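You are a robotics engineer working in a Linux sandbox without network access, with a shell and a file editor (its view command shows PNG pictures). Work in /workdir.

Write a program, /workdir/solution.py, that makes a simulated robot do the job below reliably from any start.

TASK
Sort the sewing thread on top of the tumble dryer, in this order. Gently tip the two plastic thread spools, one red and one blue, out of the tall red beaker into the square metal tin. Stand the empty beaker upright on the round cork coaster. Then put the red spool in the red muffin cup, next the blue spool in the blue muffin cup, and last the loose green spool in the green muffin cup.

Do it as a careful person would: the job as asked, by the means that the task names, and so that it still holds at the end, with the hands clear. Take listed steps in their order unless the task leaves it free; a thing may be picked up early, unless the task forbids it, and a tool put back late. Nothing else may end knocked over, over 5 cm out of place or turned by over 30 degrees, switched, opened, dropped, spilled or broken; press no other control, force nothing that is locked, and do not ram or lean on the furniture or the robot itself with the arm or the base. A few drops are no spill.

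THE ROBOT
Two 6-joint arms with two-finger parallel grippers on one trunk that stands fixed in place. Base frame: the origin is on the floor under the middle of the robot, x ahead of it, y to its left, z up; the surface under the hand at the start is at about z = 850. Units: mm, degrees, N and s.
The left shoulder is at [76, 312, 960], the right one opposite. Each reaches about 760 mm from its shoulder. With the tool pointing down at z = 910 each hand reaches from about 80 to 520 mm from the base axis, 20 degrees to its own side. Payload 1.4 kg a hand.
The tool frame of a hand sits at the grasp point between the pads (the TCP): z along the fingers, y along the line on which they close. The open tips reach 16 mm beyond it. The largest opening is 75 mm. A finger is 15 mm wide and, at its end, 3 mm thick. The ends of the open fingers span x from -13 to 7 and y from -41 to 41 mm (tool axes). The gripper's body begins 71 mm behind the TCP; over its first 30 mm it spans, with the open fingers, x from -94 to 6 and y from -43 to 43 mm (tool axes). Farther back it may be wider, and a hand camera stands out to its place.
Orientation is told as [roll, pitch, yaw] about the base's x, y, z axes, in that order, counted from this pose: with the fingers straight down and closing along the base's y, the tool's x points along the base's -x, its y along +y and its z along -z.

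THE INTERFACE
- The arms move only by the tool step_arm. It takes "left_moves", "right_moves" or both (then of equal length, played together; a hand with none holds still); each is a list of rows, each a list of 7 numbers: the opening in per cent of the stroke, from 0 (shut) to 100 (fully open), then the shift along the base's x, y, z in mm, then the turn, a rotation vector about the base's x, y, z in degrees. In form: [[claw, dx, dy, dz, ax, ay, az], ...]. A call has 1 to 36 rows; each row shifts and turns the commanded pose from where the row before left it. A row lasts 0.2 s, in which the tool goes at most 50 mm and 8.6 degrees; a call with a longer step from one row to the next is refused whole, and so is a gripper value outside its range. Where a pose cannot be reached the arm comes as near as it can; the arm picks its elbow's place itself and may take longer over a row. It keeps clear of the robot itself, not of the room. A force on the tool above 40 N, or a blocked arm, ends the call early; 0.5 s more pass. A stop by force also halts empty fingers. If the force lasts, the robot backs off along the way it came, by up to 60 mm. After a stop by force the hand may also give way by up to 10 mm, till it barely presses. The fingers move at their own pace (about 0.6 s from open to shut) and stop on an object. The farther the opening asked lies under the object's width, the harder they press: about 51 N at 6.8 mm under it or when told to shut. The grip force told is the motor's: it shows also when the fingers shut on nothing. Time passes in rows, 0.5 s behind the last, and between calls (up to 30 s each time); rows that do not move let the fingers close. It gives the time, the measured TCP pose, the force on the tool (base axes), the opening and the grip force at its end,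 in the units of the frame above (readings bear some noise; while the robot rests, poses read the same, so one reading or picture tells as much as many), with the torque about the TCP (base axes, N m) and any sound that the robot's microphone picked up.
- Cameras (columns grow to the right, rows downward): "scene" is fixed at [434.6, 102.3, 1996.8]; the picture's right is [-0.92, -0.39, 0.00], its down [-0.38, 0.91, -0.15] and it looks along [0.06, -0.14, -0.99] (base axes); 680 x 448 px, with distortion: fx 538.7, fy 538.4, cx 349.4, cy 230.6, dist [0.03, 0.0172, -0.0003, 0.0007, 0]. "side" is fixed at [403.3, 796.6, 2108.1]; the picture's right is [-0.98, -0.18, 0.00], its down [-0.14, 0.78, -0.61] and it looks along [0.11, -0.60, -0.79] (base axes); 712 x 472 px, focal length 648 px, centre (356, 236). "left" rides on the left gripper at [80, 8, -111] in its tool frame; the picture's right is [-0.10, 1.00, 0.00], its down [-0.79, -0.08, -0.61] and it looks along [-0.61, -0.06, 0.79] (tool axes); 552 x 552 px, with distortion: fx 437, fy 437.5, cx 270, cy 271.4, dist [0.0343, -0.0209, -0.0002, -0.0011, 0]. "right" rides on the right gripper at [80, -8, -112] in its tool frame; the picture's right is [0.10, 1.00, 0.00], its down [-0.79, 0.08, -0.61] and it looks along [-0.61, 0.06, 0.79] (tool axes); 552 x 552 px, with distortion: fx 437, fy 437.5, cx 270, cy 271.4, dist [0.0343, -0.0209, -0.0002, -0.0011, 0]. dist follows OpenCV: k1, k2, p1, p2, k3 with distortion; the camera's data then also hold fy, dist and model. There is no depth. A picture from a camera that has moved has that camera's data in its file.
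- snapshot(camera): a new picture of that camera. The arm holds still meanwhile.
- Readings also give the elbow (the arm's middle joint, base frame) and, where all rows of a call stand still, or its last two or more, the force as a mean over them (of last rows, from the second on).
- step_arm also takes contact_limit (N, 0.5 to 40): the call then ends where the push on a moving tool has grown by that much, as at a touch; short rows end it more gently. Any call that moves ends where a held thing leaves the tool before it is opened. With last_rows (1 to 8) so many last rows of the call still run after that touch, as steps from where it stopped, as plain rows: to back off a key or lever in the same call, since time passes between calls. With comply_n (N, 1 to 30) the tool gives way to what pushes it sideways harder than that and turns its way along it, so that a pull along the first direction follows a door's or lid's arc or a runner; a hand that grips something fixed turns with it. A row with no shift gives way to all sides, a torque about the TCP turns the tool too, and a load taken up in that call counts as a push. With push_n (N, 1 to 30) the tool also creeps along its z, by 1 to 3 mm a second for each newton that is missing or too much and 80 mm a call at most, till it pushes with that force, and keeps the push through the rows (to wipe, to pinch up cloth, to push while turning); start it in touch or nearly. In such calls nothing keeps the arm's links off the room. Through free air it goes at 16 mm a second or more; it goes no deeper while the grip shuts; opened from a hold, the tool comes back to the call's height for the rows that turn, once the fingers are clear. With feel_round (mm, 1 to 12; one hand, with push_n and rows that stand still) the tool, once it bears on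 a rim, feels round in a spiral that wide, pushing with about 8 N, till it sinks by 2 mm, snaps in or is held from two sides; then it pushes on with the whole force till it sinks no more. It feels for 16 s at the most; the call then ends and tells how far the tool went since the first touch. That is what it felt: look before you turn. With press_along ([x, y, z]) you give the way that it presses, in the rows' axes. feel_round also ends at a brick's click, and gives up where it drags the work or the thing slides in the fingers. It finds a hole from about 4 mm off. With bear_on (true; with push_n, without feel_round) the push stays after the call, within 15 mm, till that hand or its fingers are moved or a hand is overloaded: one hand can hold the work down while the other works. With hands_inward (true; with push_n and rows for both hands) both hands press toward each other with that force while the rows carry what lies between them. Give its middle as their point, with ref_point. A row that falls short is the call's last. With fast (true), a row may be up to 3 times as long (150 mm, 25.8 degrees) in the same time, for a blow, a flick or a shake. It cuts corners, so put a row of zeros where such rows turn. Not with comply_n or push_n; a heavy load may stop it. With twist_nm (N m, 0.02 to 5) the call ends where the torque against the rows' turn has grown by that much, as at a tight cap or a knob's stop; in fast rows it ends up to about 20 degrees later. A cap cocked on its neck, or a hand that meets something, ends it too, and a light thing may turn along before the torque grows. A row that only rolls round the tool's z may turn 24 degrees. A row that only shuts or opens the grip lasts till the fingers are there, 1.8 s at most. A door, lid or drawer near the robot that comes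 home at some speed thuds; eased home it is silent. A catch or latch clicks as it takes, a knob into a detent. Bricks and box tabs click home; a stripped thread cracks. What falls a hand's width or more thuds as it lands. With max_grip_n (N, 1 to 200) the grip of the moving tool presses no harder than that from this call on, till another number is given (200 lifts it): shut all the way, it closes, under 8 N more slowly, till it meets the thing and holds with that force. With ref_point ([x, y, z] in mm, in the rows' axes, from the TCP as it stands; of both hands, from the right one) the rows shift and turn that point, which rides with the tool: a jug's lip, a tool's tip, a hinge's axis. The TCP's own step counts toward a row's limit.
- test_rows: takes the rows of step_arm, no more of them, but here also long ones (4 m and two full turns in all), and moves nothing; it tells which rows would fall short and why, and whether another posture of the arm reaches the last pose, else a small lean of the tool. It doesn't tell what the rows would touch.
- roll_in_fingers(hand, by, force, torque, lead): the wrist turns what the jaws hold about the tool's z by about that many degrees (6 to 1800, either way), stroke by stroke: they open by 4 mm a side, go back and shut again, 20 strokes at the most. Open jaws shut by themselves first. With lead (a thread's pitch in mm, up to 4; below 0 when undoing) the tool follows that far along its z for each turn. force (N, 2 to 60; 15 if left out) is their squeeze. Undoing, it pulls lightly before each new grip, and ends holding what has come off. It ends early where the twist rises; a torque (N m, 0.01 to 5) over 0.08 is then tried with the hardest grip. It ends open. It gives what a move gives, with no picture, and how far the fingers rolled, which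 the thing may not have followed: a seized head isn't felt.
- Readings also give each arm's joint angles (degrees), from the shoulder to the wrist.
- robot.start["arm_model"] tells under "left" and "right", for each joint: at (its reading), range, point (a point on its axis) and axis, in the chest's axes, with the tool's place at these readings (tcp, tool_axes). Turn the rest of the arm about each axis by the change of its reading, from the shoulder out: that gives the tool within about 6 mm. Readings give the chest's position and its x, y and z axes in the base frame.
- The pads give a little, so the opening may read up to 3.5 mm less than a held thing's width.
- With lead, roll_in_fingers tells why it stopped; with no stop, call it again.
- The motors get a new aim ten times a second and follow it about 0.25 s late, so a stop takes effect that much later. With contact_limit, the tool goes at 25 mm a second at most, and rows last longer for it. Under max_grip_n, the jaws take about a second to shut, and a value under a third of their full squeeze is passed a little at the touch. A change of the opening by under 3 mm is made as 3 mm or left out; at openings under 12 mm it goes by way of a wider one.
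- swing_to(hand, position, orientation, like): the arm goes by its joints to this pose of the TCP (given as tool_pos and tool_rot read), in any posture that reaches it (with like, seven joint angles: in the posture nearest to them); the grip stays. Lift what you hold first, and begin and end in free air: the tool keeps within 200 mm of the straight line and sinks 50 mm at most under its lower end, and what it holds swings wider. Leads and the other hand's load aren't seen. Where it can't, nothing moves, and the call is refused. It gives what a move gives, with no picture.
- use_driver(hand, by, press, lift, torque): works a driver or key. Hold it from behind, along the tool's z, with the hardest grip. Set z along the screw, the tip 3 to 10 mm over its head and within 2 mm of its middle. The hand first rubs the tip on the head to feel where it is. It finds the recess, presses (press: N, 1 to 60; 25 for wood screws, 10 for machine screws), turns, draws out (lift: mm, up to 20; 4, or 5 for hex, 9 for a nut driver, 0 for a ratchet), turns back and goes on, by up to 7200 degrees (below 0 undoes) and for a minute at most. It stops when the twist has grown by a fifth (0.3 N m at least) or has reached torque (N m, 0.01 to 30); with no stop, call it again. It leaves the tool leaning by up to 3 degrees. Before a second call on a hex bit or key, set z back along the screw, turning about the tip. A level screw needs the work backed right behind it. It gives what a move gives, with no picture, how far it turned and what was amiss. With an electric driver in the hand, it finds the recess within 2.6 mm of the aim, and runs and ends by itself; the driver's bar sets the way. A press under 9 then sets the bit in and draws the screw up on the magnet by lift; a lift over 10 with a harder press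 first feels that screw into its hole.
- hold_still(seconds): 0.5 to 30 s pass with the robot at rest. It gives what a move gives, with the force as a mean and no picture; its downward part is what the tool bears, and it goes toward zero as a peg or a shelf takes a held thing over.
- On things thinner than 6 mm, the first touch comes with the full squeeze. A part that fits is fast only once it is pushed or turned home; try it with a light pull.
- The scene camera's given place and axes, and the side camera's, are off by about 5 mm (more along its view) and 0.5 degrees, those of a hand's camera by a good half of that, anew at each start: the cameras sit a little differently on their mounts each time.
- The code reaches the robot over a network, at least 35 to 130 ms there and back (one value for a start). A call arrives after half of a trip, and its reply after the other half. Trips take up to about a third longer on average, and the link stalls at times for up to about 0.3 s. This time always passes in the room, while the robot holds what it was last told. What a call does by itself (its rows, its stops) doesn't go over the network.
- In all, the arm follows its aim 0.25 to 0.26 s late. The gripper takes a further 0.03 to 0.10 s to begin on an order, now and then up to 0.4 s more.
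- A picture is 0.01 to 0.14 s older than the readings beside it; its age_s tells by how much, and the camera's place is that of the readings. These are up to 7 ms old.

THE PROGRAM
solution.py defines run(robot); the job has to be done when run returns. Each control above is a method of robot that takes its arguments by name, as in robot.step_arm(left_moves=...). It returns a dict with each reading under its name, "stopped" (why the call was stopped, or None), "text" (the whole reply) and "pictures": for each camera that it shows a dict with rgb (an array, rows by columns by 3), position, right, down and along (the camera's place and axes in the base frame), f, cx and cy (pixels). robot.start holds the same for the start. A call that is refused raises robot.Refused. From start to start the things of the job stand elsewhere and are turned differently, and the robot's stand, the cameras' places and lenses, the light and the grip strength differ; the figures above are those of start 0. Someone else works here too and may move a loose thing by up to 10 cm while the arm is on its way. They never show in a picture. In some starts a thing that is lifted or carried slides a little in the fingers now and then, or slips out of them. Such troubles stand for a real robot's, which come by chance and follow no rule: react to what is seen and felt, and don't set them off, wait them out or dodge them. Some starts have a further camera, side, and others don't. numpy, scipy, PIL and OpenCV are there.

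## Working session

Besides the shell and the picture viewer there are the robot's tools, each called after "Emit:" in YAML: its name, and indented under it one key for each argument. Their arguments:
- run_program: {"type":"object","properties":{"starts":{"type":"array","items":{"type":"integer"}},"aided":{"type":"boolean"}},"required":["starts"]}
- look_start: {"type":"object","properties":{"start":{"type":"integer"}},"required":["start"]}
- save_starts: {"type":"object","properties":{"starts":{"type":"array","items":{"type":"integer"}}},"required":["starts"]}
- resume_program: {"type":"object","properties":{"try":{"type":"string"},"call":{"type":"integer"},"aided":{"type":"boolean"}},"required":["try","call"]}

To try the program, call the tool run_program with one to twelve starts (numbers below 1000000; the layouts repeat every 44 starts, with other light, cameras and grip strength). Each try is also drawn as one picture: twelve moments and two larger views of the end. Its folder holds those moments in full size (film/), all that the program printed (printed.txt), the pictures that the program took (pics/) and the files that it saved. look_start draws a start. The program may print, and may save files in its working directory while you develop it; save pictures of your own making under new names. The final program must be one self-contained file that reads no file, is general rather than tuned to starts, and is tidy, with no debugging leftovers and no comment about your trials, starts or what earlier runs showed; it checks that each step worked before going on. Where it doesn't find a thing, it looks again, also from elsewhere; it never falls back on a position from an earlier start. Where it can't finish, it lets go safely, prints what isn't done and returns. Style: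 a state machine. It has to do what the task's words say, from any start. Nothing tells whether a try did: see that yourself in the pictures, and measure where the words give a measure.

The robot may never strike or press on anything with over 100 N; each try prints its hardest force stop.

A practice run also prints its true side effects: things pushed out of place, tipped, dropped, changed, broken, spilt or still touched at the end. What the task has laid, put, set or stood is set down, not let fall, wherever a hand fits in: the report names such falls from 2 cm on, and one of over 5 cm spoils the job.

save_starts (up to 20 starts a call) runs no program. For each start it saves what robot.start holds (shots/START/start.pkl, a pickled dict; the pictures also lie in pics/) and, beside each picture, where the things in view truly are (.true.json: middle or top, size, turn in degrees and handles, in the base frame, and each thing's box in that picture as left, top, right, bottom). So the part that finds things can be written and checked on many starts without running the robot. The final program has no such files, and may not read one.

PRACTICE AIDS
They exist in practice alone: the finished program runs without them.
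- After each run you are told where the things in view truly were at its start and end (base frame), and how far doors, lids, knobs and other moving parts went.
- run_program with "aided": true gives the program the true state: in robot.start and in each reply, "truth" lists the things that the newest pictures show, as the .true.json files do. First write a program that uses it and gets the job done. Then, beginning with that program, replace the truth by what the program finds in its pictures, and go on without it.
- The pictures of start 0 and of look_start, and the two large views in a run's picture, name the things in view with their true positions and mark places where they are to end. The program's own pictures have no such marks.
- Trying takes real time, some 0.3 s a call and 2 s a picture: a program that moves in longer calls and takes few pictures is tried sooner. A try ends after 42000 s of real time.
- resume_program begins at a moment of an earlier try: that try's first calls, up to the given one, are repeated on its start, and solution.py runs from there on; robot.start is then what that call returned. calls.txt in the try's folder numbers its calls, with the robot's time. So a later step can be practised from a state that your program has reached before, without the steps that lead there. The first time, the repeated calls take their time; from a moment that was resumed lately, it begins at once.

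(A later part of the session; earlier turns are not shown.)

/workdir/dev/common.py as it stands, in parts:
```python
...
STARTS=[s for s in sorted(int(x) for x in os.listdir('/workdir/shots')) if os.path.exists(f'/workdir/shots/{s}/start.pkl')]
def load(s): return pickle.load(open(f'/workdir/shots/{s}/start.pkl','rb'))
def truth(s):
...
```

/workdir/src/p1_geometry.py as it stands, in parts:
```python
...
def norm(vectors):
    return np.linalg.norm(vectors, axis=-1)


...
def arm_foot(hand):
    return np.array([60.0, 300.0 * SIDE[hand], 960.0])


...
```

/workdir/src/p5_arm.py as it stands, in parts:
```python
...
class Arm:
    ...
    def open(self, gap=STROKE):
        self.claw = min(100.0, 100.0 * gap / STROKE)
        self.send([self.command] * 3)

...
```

View /workdir/runs/006_start1/film.png

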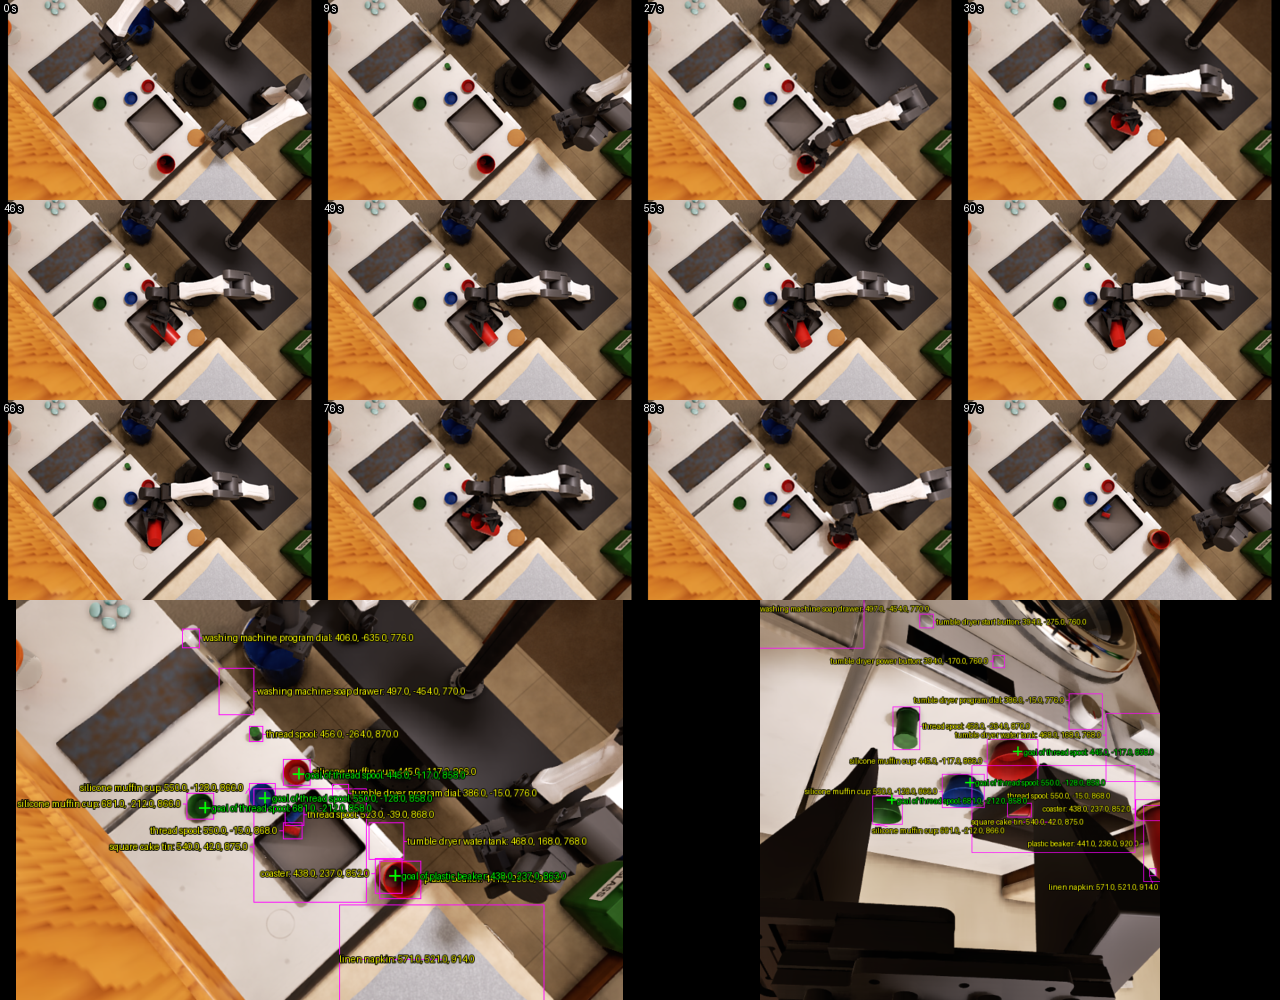

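```bash
cd /workdir && cat runs/006_start1/dev.txt | cut -c1-260; ls runs/006_start1 runs/006_start1/pics; cat dev/lay.py
```

```text
  #5 look scene: beaker red_cup blue_cup green_cup coaster tin green_spool+new  
  #6 look side: beaker red_cup blue_cup green_cup coaster tin green_spool  
  #7 look left: beaker red_cup coaster tin jump [ 0.5 -0.9  1.8  0.1 -0.4  1.5] 
  #8 look right: red_cup blue_cup green_cup tin green_spool+3 jump [-1.3  3.  -0.9  1.2  1.4  0.6] 
  #10 look left: beaker green_cup tin jump [-0.  -0.8 -1.   0.1  0.1  0.4] 
  #12 settle 1 [-0.9 -1.  -3. ] -> [ 0.8  0.5 -0.7  0.1  0.1 -0.3]
  #13 look left: beaker tin jump [-0.6 -2.9 -0.6  0.1  0.1 -0.3] 
  #13 move [623.8 211.1 910. ] pitch 26 q [ 14.  34.  99. -14. 112.  10.] room 16.3 merit 1.8
  #17 settle 4 [-0.3 -2.3  1.5] -> [ 1.3 -0.1  0.8 -0.1 -0.2 -0. ]
  #21 settle 3 [-0.3  0.9 -0.7] -> [-0.4 -0.  -0.9 -0.   0.  -0.2]
  #23 settle 1 [-2.5  0.1 -2.3] -> [ 0.6 -0.8  0.5  0.   0.1 -0. ]
  #24 close gap 67.6 force 22.1
  #26 look left: tin jump [ 0.1  0.5 -0.4  0.  -0.   0. ] hold [-1.8 -1.   7.   0.8  0.1  0.8]
  #29 look scene: red_cup blue_cup green_cup coaster tin green_spool  
tilt 95.5 lip [537.9  51.9 892.5] [] [([527.0, 111.0, 939.0], 95)]
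  #31 look scene: red_cup blue_cup green_cup coaster tin green_spool  
tilt 100.1 lip [536.5  56.3 883.3] [] [([529.0, 111.0, 935.0], 100)]
  #33 look scene: red_cup blue_cup green_cup coaster tin green_spool  
tilt 104.1 lip [535.   58.1 876. ] [] [([532.0, 109.0, 932.0], 104)]
  #35 look scene: red_cup blue_cup green_cup coaster tin green_spool  
tilt 108.7 lip [540.   60.8 868.6] [] [([535.0, 107.0, 928.0], 108)]
  #37 look scene: red_cup blue_cup green_cup coaster tin green_spool  
tilt 111.6 lip [542.   60.  866.7] [([550.0, -16.0, 868.0], 90), ([523.0, -40.0, 868.0], 90)] [([541.0, 103.0, 929.0], 111)]
  #39 look scene: red_cup blue_cup green_cup coaster tin green_spool  
tilt 116.5 lip [542.2  62.5 866.8] [([550.0, -16.0, 868.0], 90), ([523.0, -40.0, 868.0], 90)] [([546.0, 99.0, 933.0], 116)]
  #41 look scene: red_cup blue_cup green_cup coaster tin green_spool  
tilt 120.0 lip [549.   60.1 866.2] [([550.0, -16.0, 868.0], 90), ([523.0, -40.0, 868.0], 90)] [([551.0, 94.0, 934.0], 120)]
  #43 look scene: red_cup blue_cup green_cup coaster tin green_spool  
tilt 124.2 lip [550.2  62.  864.4] [([550.0, -16.0, 868.0], 90), ([523.0, -40.0, 868.0], 90)] [([558.0, 88.0, 935.0], 124)]
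  #45 look scene: red_cup blue_cup green_cup coaster tin green_spool  
tilt 128.0 lip [555.1  60.  861.9] [([550.0, -15.0, 868.0], 90), ([523.0, -39.0, 868.0], 90)] [([564.0, 81.0, 934.0], 128)]
  #47 look scene: red_cup blue_cup green_cup coaster tin green_spool  
tilt 132.6 lip [559.6  59.6 857.1] [([523.0, -39.0, 868.0], 90)] [([571.0, 73.0, 931.0], 132)]
flow [-5.8 -8.1] tin [542.3  42.9  -0.4]
  #49 look scene: red_cup blue_cup green_cup coaster tin green_spool  
tilt 132.6 lip [559.6  59.7 857.1] [([523.0, -39.0, 868.0], 90)] [([571.0, 73.0, 931.0], 132)]
  #51 look scene: blue_cup green_cup coaster tin green_spool  
tilt 132.7 lip [562.7  58.5 909.1] [([523.0, -39.0, 868.0], 90)] [([569.0, 74.0, 983.0], 133)]
  #52 look right: red_cup blue_cup green_cup coaster tin green_spool jump [ 0.4  0.5 -0.2 -0.1 -0.  -0.1] 
  #54 look scene: red_cup blue_cup green_cup coaster tin green_spool  
tilt 40.0 lip [535.5  24.5 989.6] [([550.0, -15.0, 868.0], 90), ([523.0, -39.0, 868.0], 90)] [([510.0, 94.0, 967.0], 40)]
  #57 settle 2 [-1.   0.1  6.9] -> [-0.6  1.1  0.3  0.3  0.4 -0.2]
  #58 look left: jump [-0.1  0.5  0.4 -0.  -0.1  0. ] hold [ 0.5  0.6 -3.6  0.3  0.5  0.5]
  #58 move [436.2 235.1 916.3] pitch 25 q [ 27.   6. 133.  -2. 143.  39.] room 10.7 merit 11.3
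  #59 settle 1 [-3.3 -0.   1.8] -> [ 0.  -0.5  0.2  0.   0.1 -0.2]
  #62 settle 2 [ 0.8 -0.7  1.2] -> [-0.8  0.3  0.   0.  -0.2  0. ]
  #63 settle 0 [ 0.  -0.2  0.2] -> [ 0.  -0.2  0.2  0.   0.1  0.2]
  #67 look left: beaker tin jump [-0.2  1.6 -0.3 -0.3 -0.3  0. ] 
calls 68 robot time 97.3 real 456 cpu 5
runs/006_start1:
calls.txt
dev.txt
film
film.png
log.pkl
pics
printed.txt
solution.py

runs/006_start1/pics:
000_left.json
000_left.png
000_right.json
000_right.png
000_scene.json
000_scene.png
000_side.json
000_side.png
006_scene.json
006_scene.png
007_side.json
007_side.png
008_left.json
008_left.png
009_right.json
009_right.png
011_left.json
011_left.png
015_left.json
015_left.png
031_left.json
031_left.png
035_scene.json
035_scene.png
037_scene.json
037_scene.png
039_scene.json
039_scene.png
041_scene.json
041_scene.png
043_scene.json
043_scene.png
045_scene.json
045_scene.png
047_scene.json
047_scene.png
049_scene.json
049_scene.png
051_scene.json
051_scene.png
053_scene.json
053_scene.png
055_scene.json
055_scene.png
057_scene.json
057_scene.png
058_right.json
058_right.png
061_scene.json
061_scene.png
066_left.json
066_left.png
077_left.json
077_left.png
from common import *
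ims=[]
for s in STARTS:
    T=truth(s); im=np.full((250,300,3),255,np.uint8); k=.33
    P=lambda x,y:(int(150-y*k),int(250-(x-200)*k))
    dx,dy=T['dial']; cv2.rectangle(im,P(dx+14,dy+300),P(dx+588,dy-300),(180,180,180),1); cv2.line(im,P(dx-20,dy+315),P(dx+600,dy+315),(0,100,200),1)
    for h in(300,-300): cv2.circle(im,P(60,h),int(660*k),(200,200,255),1)
    a=np.radians(T['tin_yaw']); c=np.array([P(T['tin'][0]+141*np.cos(a+np.pi/4+i*np.pi/2),T['tin'][1]+141*np.sin(a+np.pi/4+i*np.pi/2)) for i in range(4)]); cv2.polylines(im,[c],True,(0,0,0),1)
    for n,r,col in(('beaker',40,(128,0,255)),('coaster',45,(0,140,200)),('red_cup',33,(0,0,255)),('blue_cup',33,(255,0,0)),('green_cup',33,(0,160,0)),('green_spool',14,(0,200,0))): cv2.circle(im,P(*T[n][:2]),int(r*k),col,-1)
    cv2.putText(im,str(s),(3,15),0,.5,(0,0,0)); ims.append(im)
    
while len(ims)%7: ims.append(ims[0]*0)
cv2.imwrite('z.png',np.vstack([np.hstack(ims[i:i+7]) for i in range(0,len(ims),7)]))
print('coaster to counter',sorted(round(truth(s)['dial'][1]+315-truth(s)['coaster'][1]) for s in STARTS))
print('max to counter',sorted(round(truth(s)['dial'][1]+315-max(truth(s)['coaster'][1],truth(s)['beaker'][1])) for s in STARTS))
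print('tin dist',sorted(round(np.hypot(truth(s)['tin'][0]-60,truth(s)['tin'][1]+300)) for s in STARTS))
```

```bash
cd /workdir/dev && cat > t.py <<'E'
from lib import *
for s in STARTS:
    T=truth(s); f=lambda k:'(%3.0f,%4.0f)'%tuple(T[k][:2]); d=lambda k,h:norm(np.array(T[k][:2])-arm_foot(h)[:2])
    print('%2d'%s,'tin',f('tin'),'%4.0f'%((T['tin_yaw']+45)%90-45),'L%.0f R%.0f'%(d('tin','left'),d('tin','right')),'bk',f('beaker'),'co',f('coaster'),'r',f('red_cup'),'b',f('blue_cup'),'g',f('green_cup'),'R%.0f'%d('green_cup','right'),'gs',f('green_spool'),'dial',T.get('dial',[0,0])[:2], 'side' if 'side' in load(s)['pictures'] else '')
E
python3 t.py
```

```text
 0 tin (748, -46)   16 L770 R733 bk (683, 176) co (498, 152) r (529,-240) b (669,-227) g (732,-341) R673 gs (557,-337) dial [336.0, -65.0] side
 1 tin (540,  42)    0 L545 R589 bk (622, 213) co (438, 237) r (445,-117) b (550,-128) g (681,-212) R627 gs (456,-264) dial [386.0, -15.0] side
 2 tin (473,  -8)    8 L515 R506 bk (610, 214) co (391, 180) r (479,-190) b (670,-161) g (782,-207) R728 gs (545,-265) dial [336.0, -15.0] side
 3 tin (540,   7)    0 L562 R570 bk (618, 192) co (470, 197) r (448,-147) b (578,-154) g (647,-311) R587 gs (485,-228) dial [386.0, -65.0] side
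 4 tin (587, -51)  -14 L633 R583 bk (590, 227) co (453, 163) r (460,-222) b (550,-222) g (754,-285) R694 gs (414,-301) dial [386.0, -15.0] side
 5 tin (571, -16)    4 L601 R585 bk (721, 212) co (451, 222) r (471,-178) b (633,-180) g (693,-288) R633 gs (416,-270) dial [386.0, -15.0] side
 6 tin (584,   7)   13 L600 R607 bk (729, 228) co (497, 223) r (511,-174) b (629,-190) g (797,-273) R737 gs (498,-308) dial [386.0, -15.0] side
 7 tin (508, -61)  -13 L575 R508 bk (659, 155) co (397, 139) r (505,-246) b (606,-240) g (697,-296) R637 gs (471,-335) dial [336.0, -65.0] side
 8 tin (549,  29)    5 L559 R589 bk (668, 220) co (495, 225) r (510,-131) b (600,-131) g (709,-260) R650 gs (481,-238) dial [436.0, -15.0] side
 9 tin (536, -74)    0 L605 R527 bk (693, 176) co (474, 176) r (478,-229) b (643,-247) g (751,-310) R691 gs (515,-314) dial [386.0, -65.0] side
10 tin (490,  57)    0 L494 R559 bk (599, 239) co (406, 222) r (396, -92) b (534,-114) g (661,-257) R603 gs (412,-230) dial [336.0, -15.0] side
11 tin (700,  20)   17 L699 R716 bk (654, 234) co (482, 203) r (452,-205) b (611,-190) g (663,-279) R603 gs (450,-305) dial [336.0, -15.0] side
12 tin (560,  11)    1 L578 R589 bk (649, 200) co (475, 222) r (468,-156) b (572,-151) g (715,-217) R660 gs (408,-248) dial [336.0, 35.0] side
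13 tin (721,  41)   -2 L710 R744 bk (729, 293) co (571, 229) r (460,-101) b (627,-140) g (763,-232) R706 gs (531,-239) dial [336.0, 35.0] side
14 tin (502, -42)   -1 L559 R512 bk (522, 131) co (386, 120) r (376,-240) b (497,-235) g (600,-293) R540 gs (451,-324) dial [336.0, -65.0] side
15 tin (604, -26)    2 L634 R609 bk (626, 164) co (440, 152) r (454,-198) b (584,-216) g (620,-328) R561 gs (479,-287) dial [386.0, -65.0] side
16 tin (504,  96)   -2 L489 R595 bk (623, 284) co (463, 300) r (472, -95) b (573, -72) g (787,-124) R748 gs (439,-203) dial [286.0, 85.0] side
18 tin (519,  13)   -3 L541 R556 bk (576, 196) co (431, 259) r (430,-146) b (537,-140) g (685,-189) R635 gs (396,-256) dial [336.0, 35.0] side
19 tin (601,  37)   -7 L602 R637 bk (699, 281) co (476, 234) r (498,-129) b (600,-143) g (790,-211) R735 gs (529,-213) dial [336.0, 35.0] side
20 tin (586,  80)    0 L570 R649 bk (709, 334) co (573, 261) r (484, -90) b (585, -89) g (685,-169) R639 gs (546,-185) dial [286.0, 85.0] side
21 tin (548,   5)   17 L570 R575 bk (677, 228) co (523, 209) r (551,-190) b (641,-190) g (810,-228) R753 gs (468,-187) dial [436.0, -15.0] side
22 tin (535,   0)   -2 L562 R562 bk (669, 188) co (543, 180) r (499,-166) b (618,-162) g (671,-325) R612 gs (502,-274) dial [436.0, -65.0] side
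23 tin (691,  88)   -4 L666 R741 bk (704, 296) co (481, 211) r (504,-140) b (594,-140) g (798,-214) R743 gs (553,-214) dial [336.0, 35.0] side
24 tin (552,  11)  -17 L571 R582 bk (753, 168) co (603, 224) r (607,-190) b (697,-190) g (820,-266) R761 gs (544,-300) dial [436.0, -15.0] side
25 tin (518,  87)   10 L505 R600 bk (531, 285) co (420, 273) r (410, -87) b (491, -81) g (561,-203) R510 gs (423,-162) dial [336.0, 35.0] side
26 tin (779,  76)   24 L753 R811 bk (738, 285) co (539, 273) r (598,-154) b (704,-140) g (809,-195) R756 gs (527,-194) dial [436.0, 35.0] side
27 tin (561,  35)    8 L567 R603 bk (674, 279) co (499, 246) r (509,-132) b (622,-140) g (798,-223) R742 gs (471,-211) dial [386.0, 35.0] side
28 tin (761, -11)   14 L767 R758 bk (727, 231) co (529, 159) r (565,-189) b (680,-190) g (782,-270) R723 gs (646,-265) dial [386.0, -15.0] side
29 tin (500,  -9)  -10 L538 R528 bk (526, 175) co (416, 225) r (380,-190) b (470,-190) g (561,-256) R503 gs (383,-274) dial [336.0, -15.0] side
30 tin (623,   1)   -5 L637 R638 bk (585, 233) co (401, 159) r (435,-219) b (595,-194) g (686,-249) R628 gs (361,-188) dial [336.0, -15.0] side
31 tin (599,  33)   -9 L602 R634 bk (599, 215) co (470, 206) r (460,-154) b (550,-154) g (688,-208) R635 gs (463,-249) dial [386.0, -15.0] side
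32 tin (573,  30)    0 L580 R610 bk (681, 265) co (452, 291) r (472,-133) b (577,-121) g (680,-212) R626 gs (466,-234) dial [386.0, 35.0] side
33 tin (601, -42)    0 L640 R599 bk (645, 182) co (495, 240) r (460,-223) b (550,-223) g (669,-287) R609 gs (442,-294) dial [386.0, -15.0] side
34 tin (704,  82)  -15 L680 R749 bk (725, 282) co (532, 316) r (516, -94) b (608,-110) g (824,-163) R776 gs (540,-198) dial [286.0, 85.0] side
35 tin (700,  39)  -18 L691 R724 bk (709, 290) co (454, 187) r (542,-140) b (632,-140) g (768,-211) R714 gs (470,-187) dial [386.0, 35.0] side
36 tin (560,  48)   12 L560 R609 bk (675, 253) co (468, 247) r (533,-143) b (646,-124) g (744,-208) R690 gs (602,-247) dial [336.0, 35.0] side
37 tin (568,  57)    8 L563 R621 bk (616, 277) co (506, 279) r (460,-100) b (550,-100) g (719,-234) R662 gs (505,-165) dial [386.0, 35.0] side
38 tin (610,  44)   10 L607 R649 bk (749, 267) co (520, 245) r (582,-140) b (692,-138) g (818,-188) R766 gs (647,-243) dial [336.0, 35.0] side
39 tin (574,  10)   12 L590 R600 bk (694, 232) co (559, 228) r (543,-205) b (636,-190) g (813,-263) R754 gs (471,-285) dial [436.0, -15.0] side
40 tin (613,  42)   -4 L610 R650 bk (658, 234) co (497, 254) r (497,-140) b (613,-140) g (772,-197) R719 gs (586,-235) dial [386.0, 35.0] side
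41 tin (578,   4)   -5 L597 R601 bk (616, 212) co (473, 188) r (470,-201) b (576,-190) g (665,-262) R606 gs (509,-277) dial [386.0, -15.0] side
42 tin (733,  86)   -6 L706 R776 bk (716, 262) co (530, 250) r (550, -85) b (653, -94) g (757,-142) R715 gs (566,-167) dial [286.0, 85.0] side
43 tin (702,  12)    2 L704 R714 bk (699, 228) co (480, 177) r (510,-178) b (620,-190) g (775,-241) R717 gs (452,-258) dial [386.0, -15.0] side
```

```bash
cd /workdir/runs/006_start1 && ls film && python3 - <<'E'
import cv2,glob,numpy as np,pickle
fs=sorted(glob.glob('film/*'))
a=cv2.imread('pics/061_scene.png'); b=cv2.imread('pics/077_left.png'); c=cv2.imread('pics/015_left.png'); d=cv2.imread('pics/000_scene.png')
g=lambda im:(255*(im/255)**.6).astype(np.uint8)
z=lambda im,x,y,w:cv2.resize(g(im[y:y+w,x:x+w]),(500,500),interpolation=cv2.INTER_CUBIC)
e=cv2.imread(fs[11]) 
print([ (f,cv2.imread(f).shape) for f in fs][-4:])
cv2.imwrite('/workdir/dev/z.png',np.hstack([z(a,260,200,150),z(d,320,330,70),z(b,0,0,552)]))
st,L=pickle.load(open('log.pkl','rb'))
for l in L:
    if l[0]=='call' and l[1] in (37,54):
        T=l[4]['truth']; T=T['things'] if isinstance(T,dict) else T
        for t in T:
            if 'spool' in t['name']: print(t)
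T=st['truth']; T=T['things'] if isinstance(T,dict) else T
for t in T:
    if 'spool' in t['name']: print(t)
E
```

```text
00_0s.png
01_9s.png
02_27s.png
03_39s.png
04_46s.png
05_49s.png
06_55s.png
07_60s.png
08_66s.png
09_76s.png
10_88s.png
11_97s.png
[('film/08_66s.png', (400, 640, 3)), ('film/09_76s.png', (400, 640, 3)), ('film/10_88s.png', (400, 640, 3)), ('film/11_97s.png', (400, 640, 3))]
{'name': 'thread spool', 'centre': [550.0, -16.0, 868.0], 'size': [28.0, 28.0, 40.0], 'yaw': 30.0, 'tilt': 90, 'foot_top_z': [853.0, 883.0]}
{'name': 'thread spool', 'centre': [523.0, -40.0, 868.0], 'size': [28.0, 28.0, 40.0], 'yaw': -86.0, 'tilt': 90, 'foot_top_z': [850.0, 886.0]}
{'name': 'thread spool', 'centre': [456.0, -264.0, 870.0], 'size': [28.0, 28.0, 40.0], 'yaw': -49.0, 'tilt': 0, 'foot_top_z': [850.0, 890.0]}
{'name': 'thread spool', 'centre': [550.0, -15.0, 868.0], 'size': [28.0, 28.0, 40.0], 'yaw': 30.0, 'tilt': 90, 'foot_top_z': [852.0, 884.0]}
{'name': 'thread spool', 'centre': [523.0, -39.0, 868.0], 'size': [28.0, 28.0, 40.0], 'yaw': -86.0, 'tilt': 90, 'foot_top_z': [850.0, 886.0]}
{'name': 'thread spool', 'centre': [456.0, -264.0, 870.0], 'size': [28.0, 28.0, 40.0], 'yaw': -49.0, 'tilt': 0, 'foot_top_z': [850.0, 890.0]}
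{'name': 'thread spool', 'centre': [633.0, 207.0, 875.0], 'size': [28.0, 28.0, 40.0], 'yaw': 160.0, 'tilt': 0, 'foot_top_z': [855.0, 895.0]}
{'name': 'thread spool', 'centre': [609.0, 219.0, 877.0], 'size': [28.0, 28.0, 40.0], 'yaw': 159.0, 'tilt': 4, 'foot_top_z': [856.0, 898.0]}
{'name': 'thread spool', 'centre': [456.0, -264.0, 870.0], 'size': [28.0, 28.0, 40.0], 'yaw': -49.0, 'tilt': 0, 'foot_top_z': [850.0, 890.0]}
```

View /workdir/dev/z.png

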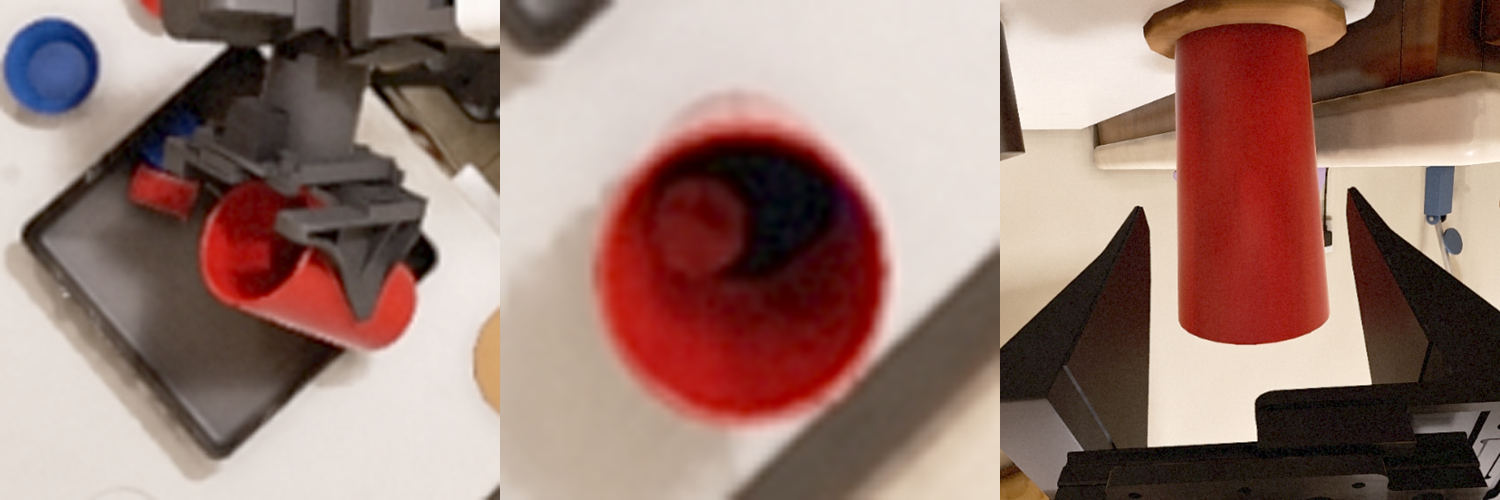

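```bash
cd /workdir/runs/006_start1 && python3 - <<'E'
import cv2,glob,numpy as np,pickle
a=cv2.imread('film/11_97s.png'); b=cv2.imread('pics/066_left.png'); c=cv2.imread('pics/031_left.png')
g=lambda im:(255*(im/255)**.6).astype(np.uint8)
z=lambda im,x,y,w:cv2.resize(g(im[y:y+w,x:x+w]),(450,450),interpolation=cv2.INTER_CUBIC)
cv2.imwrite('/workdir/dev/z.png',np.hstack([z(a,240,180,130),z(c,0,0,552),z(b,0,0,552)]))
E
```

```text
(no output)
```

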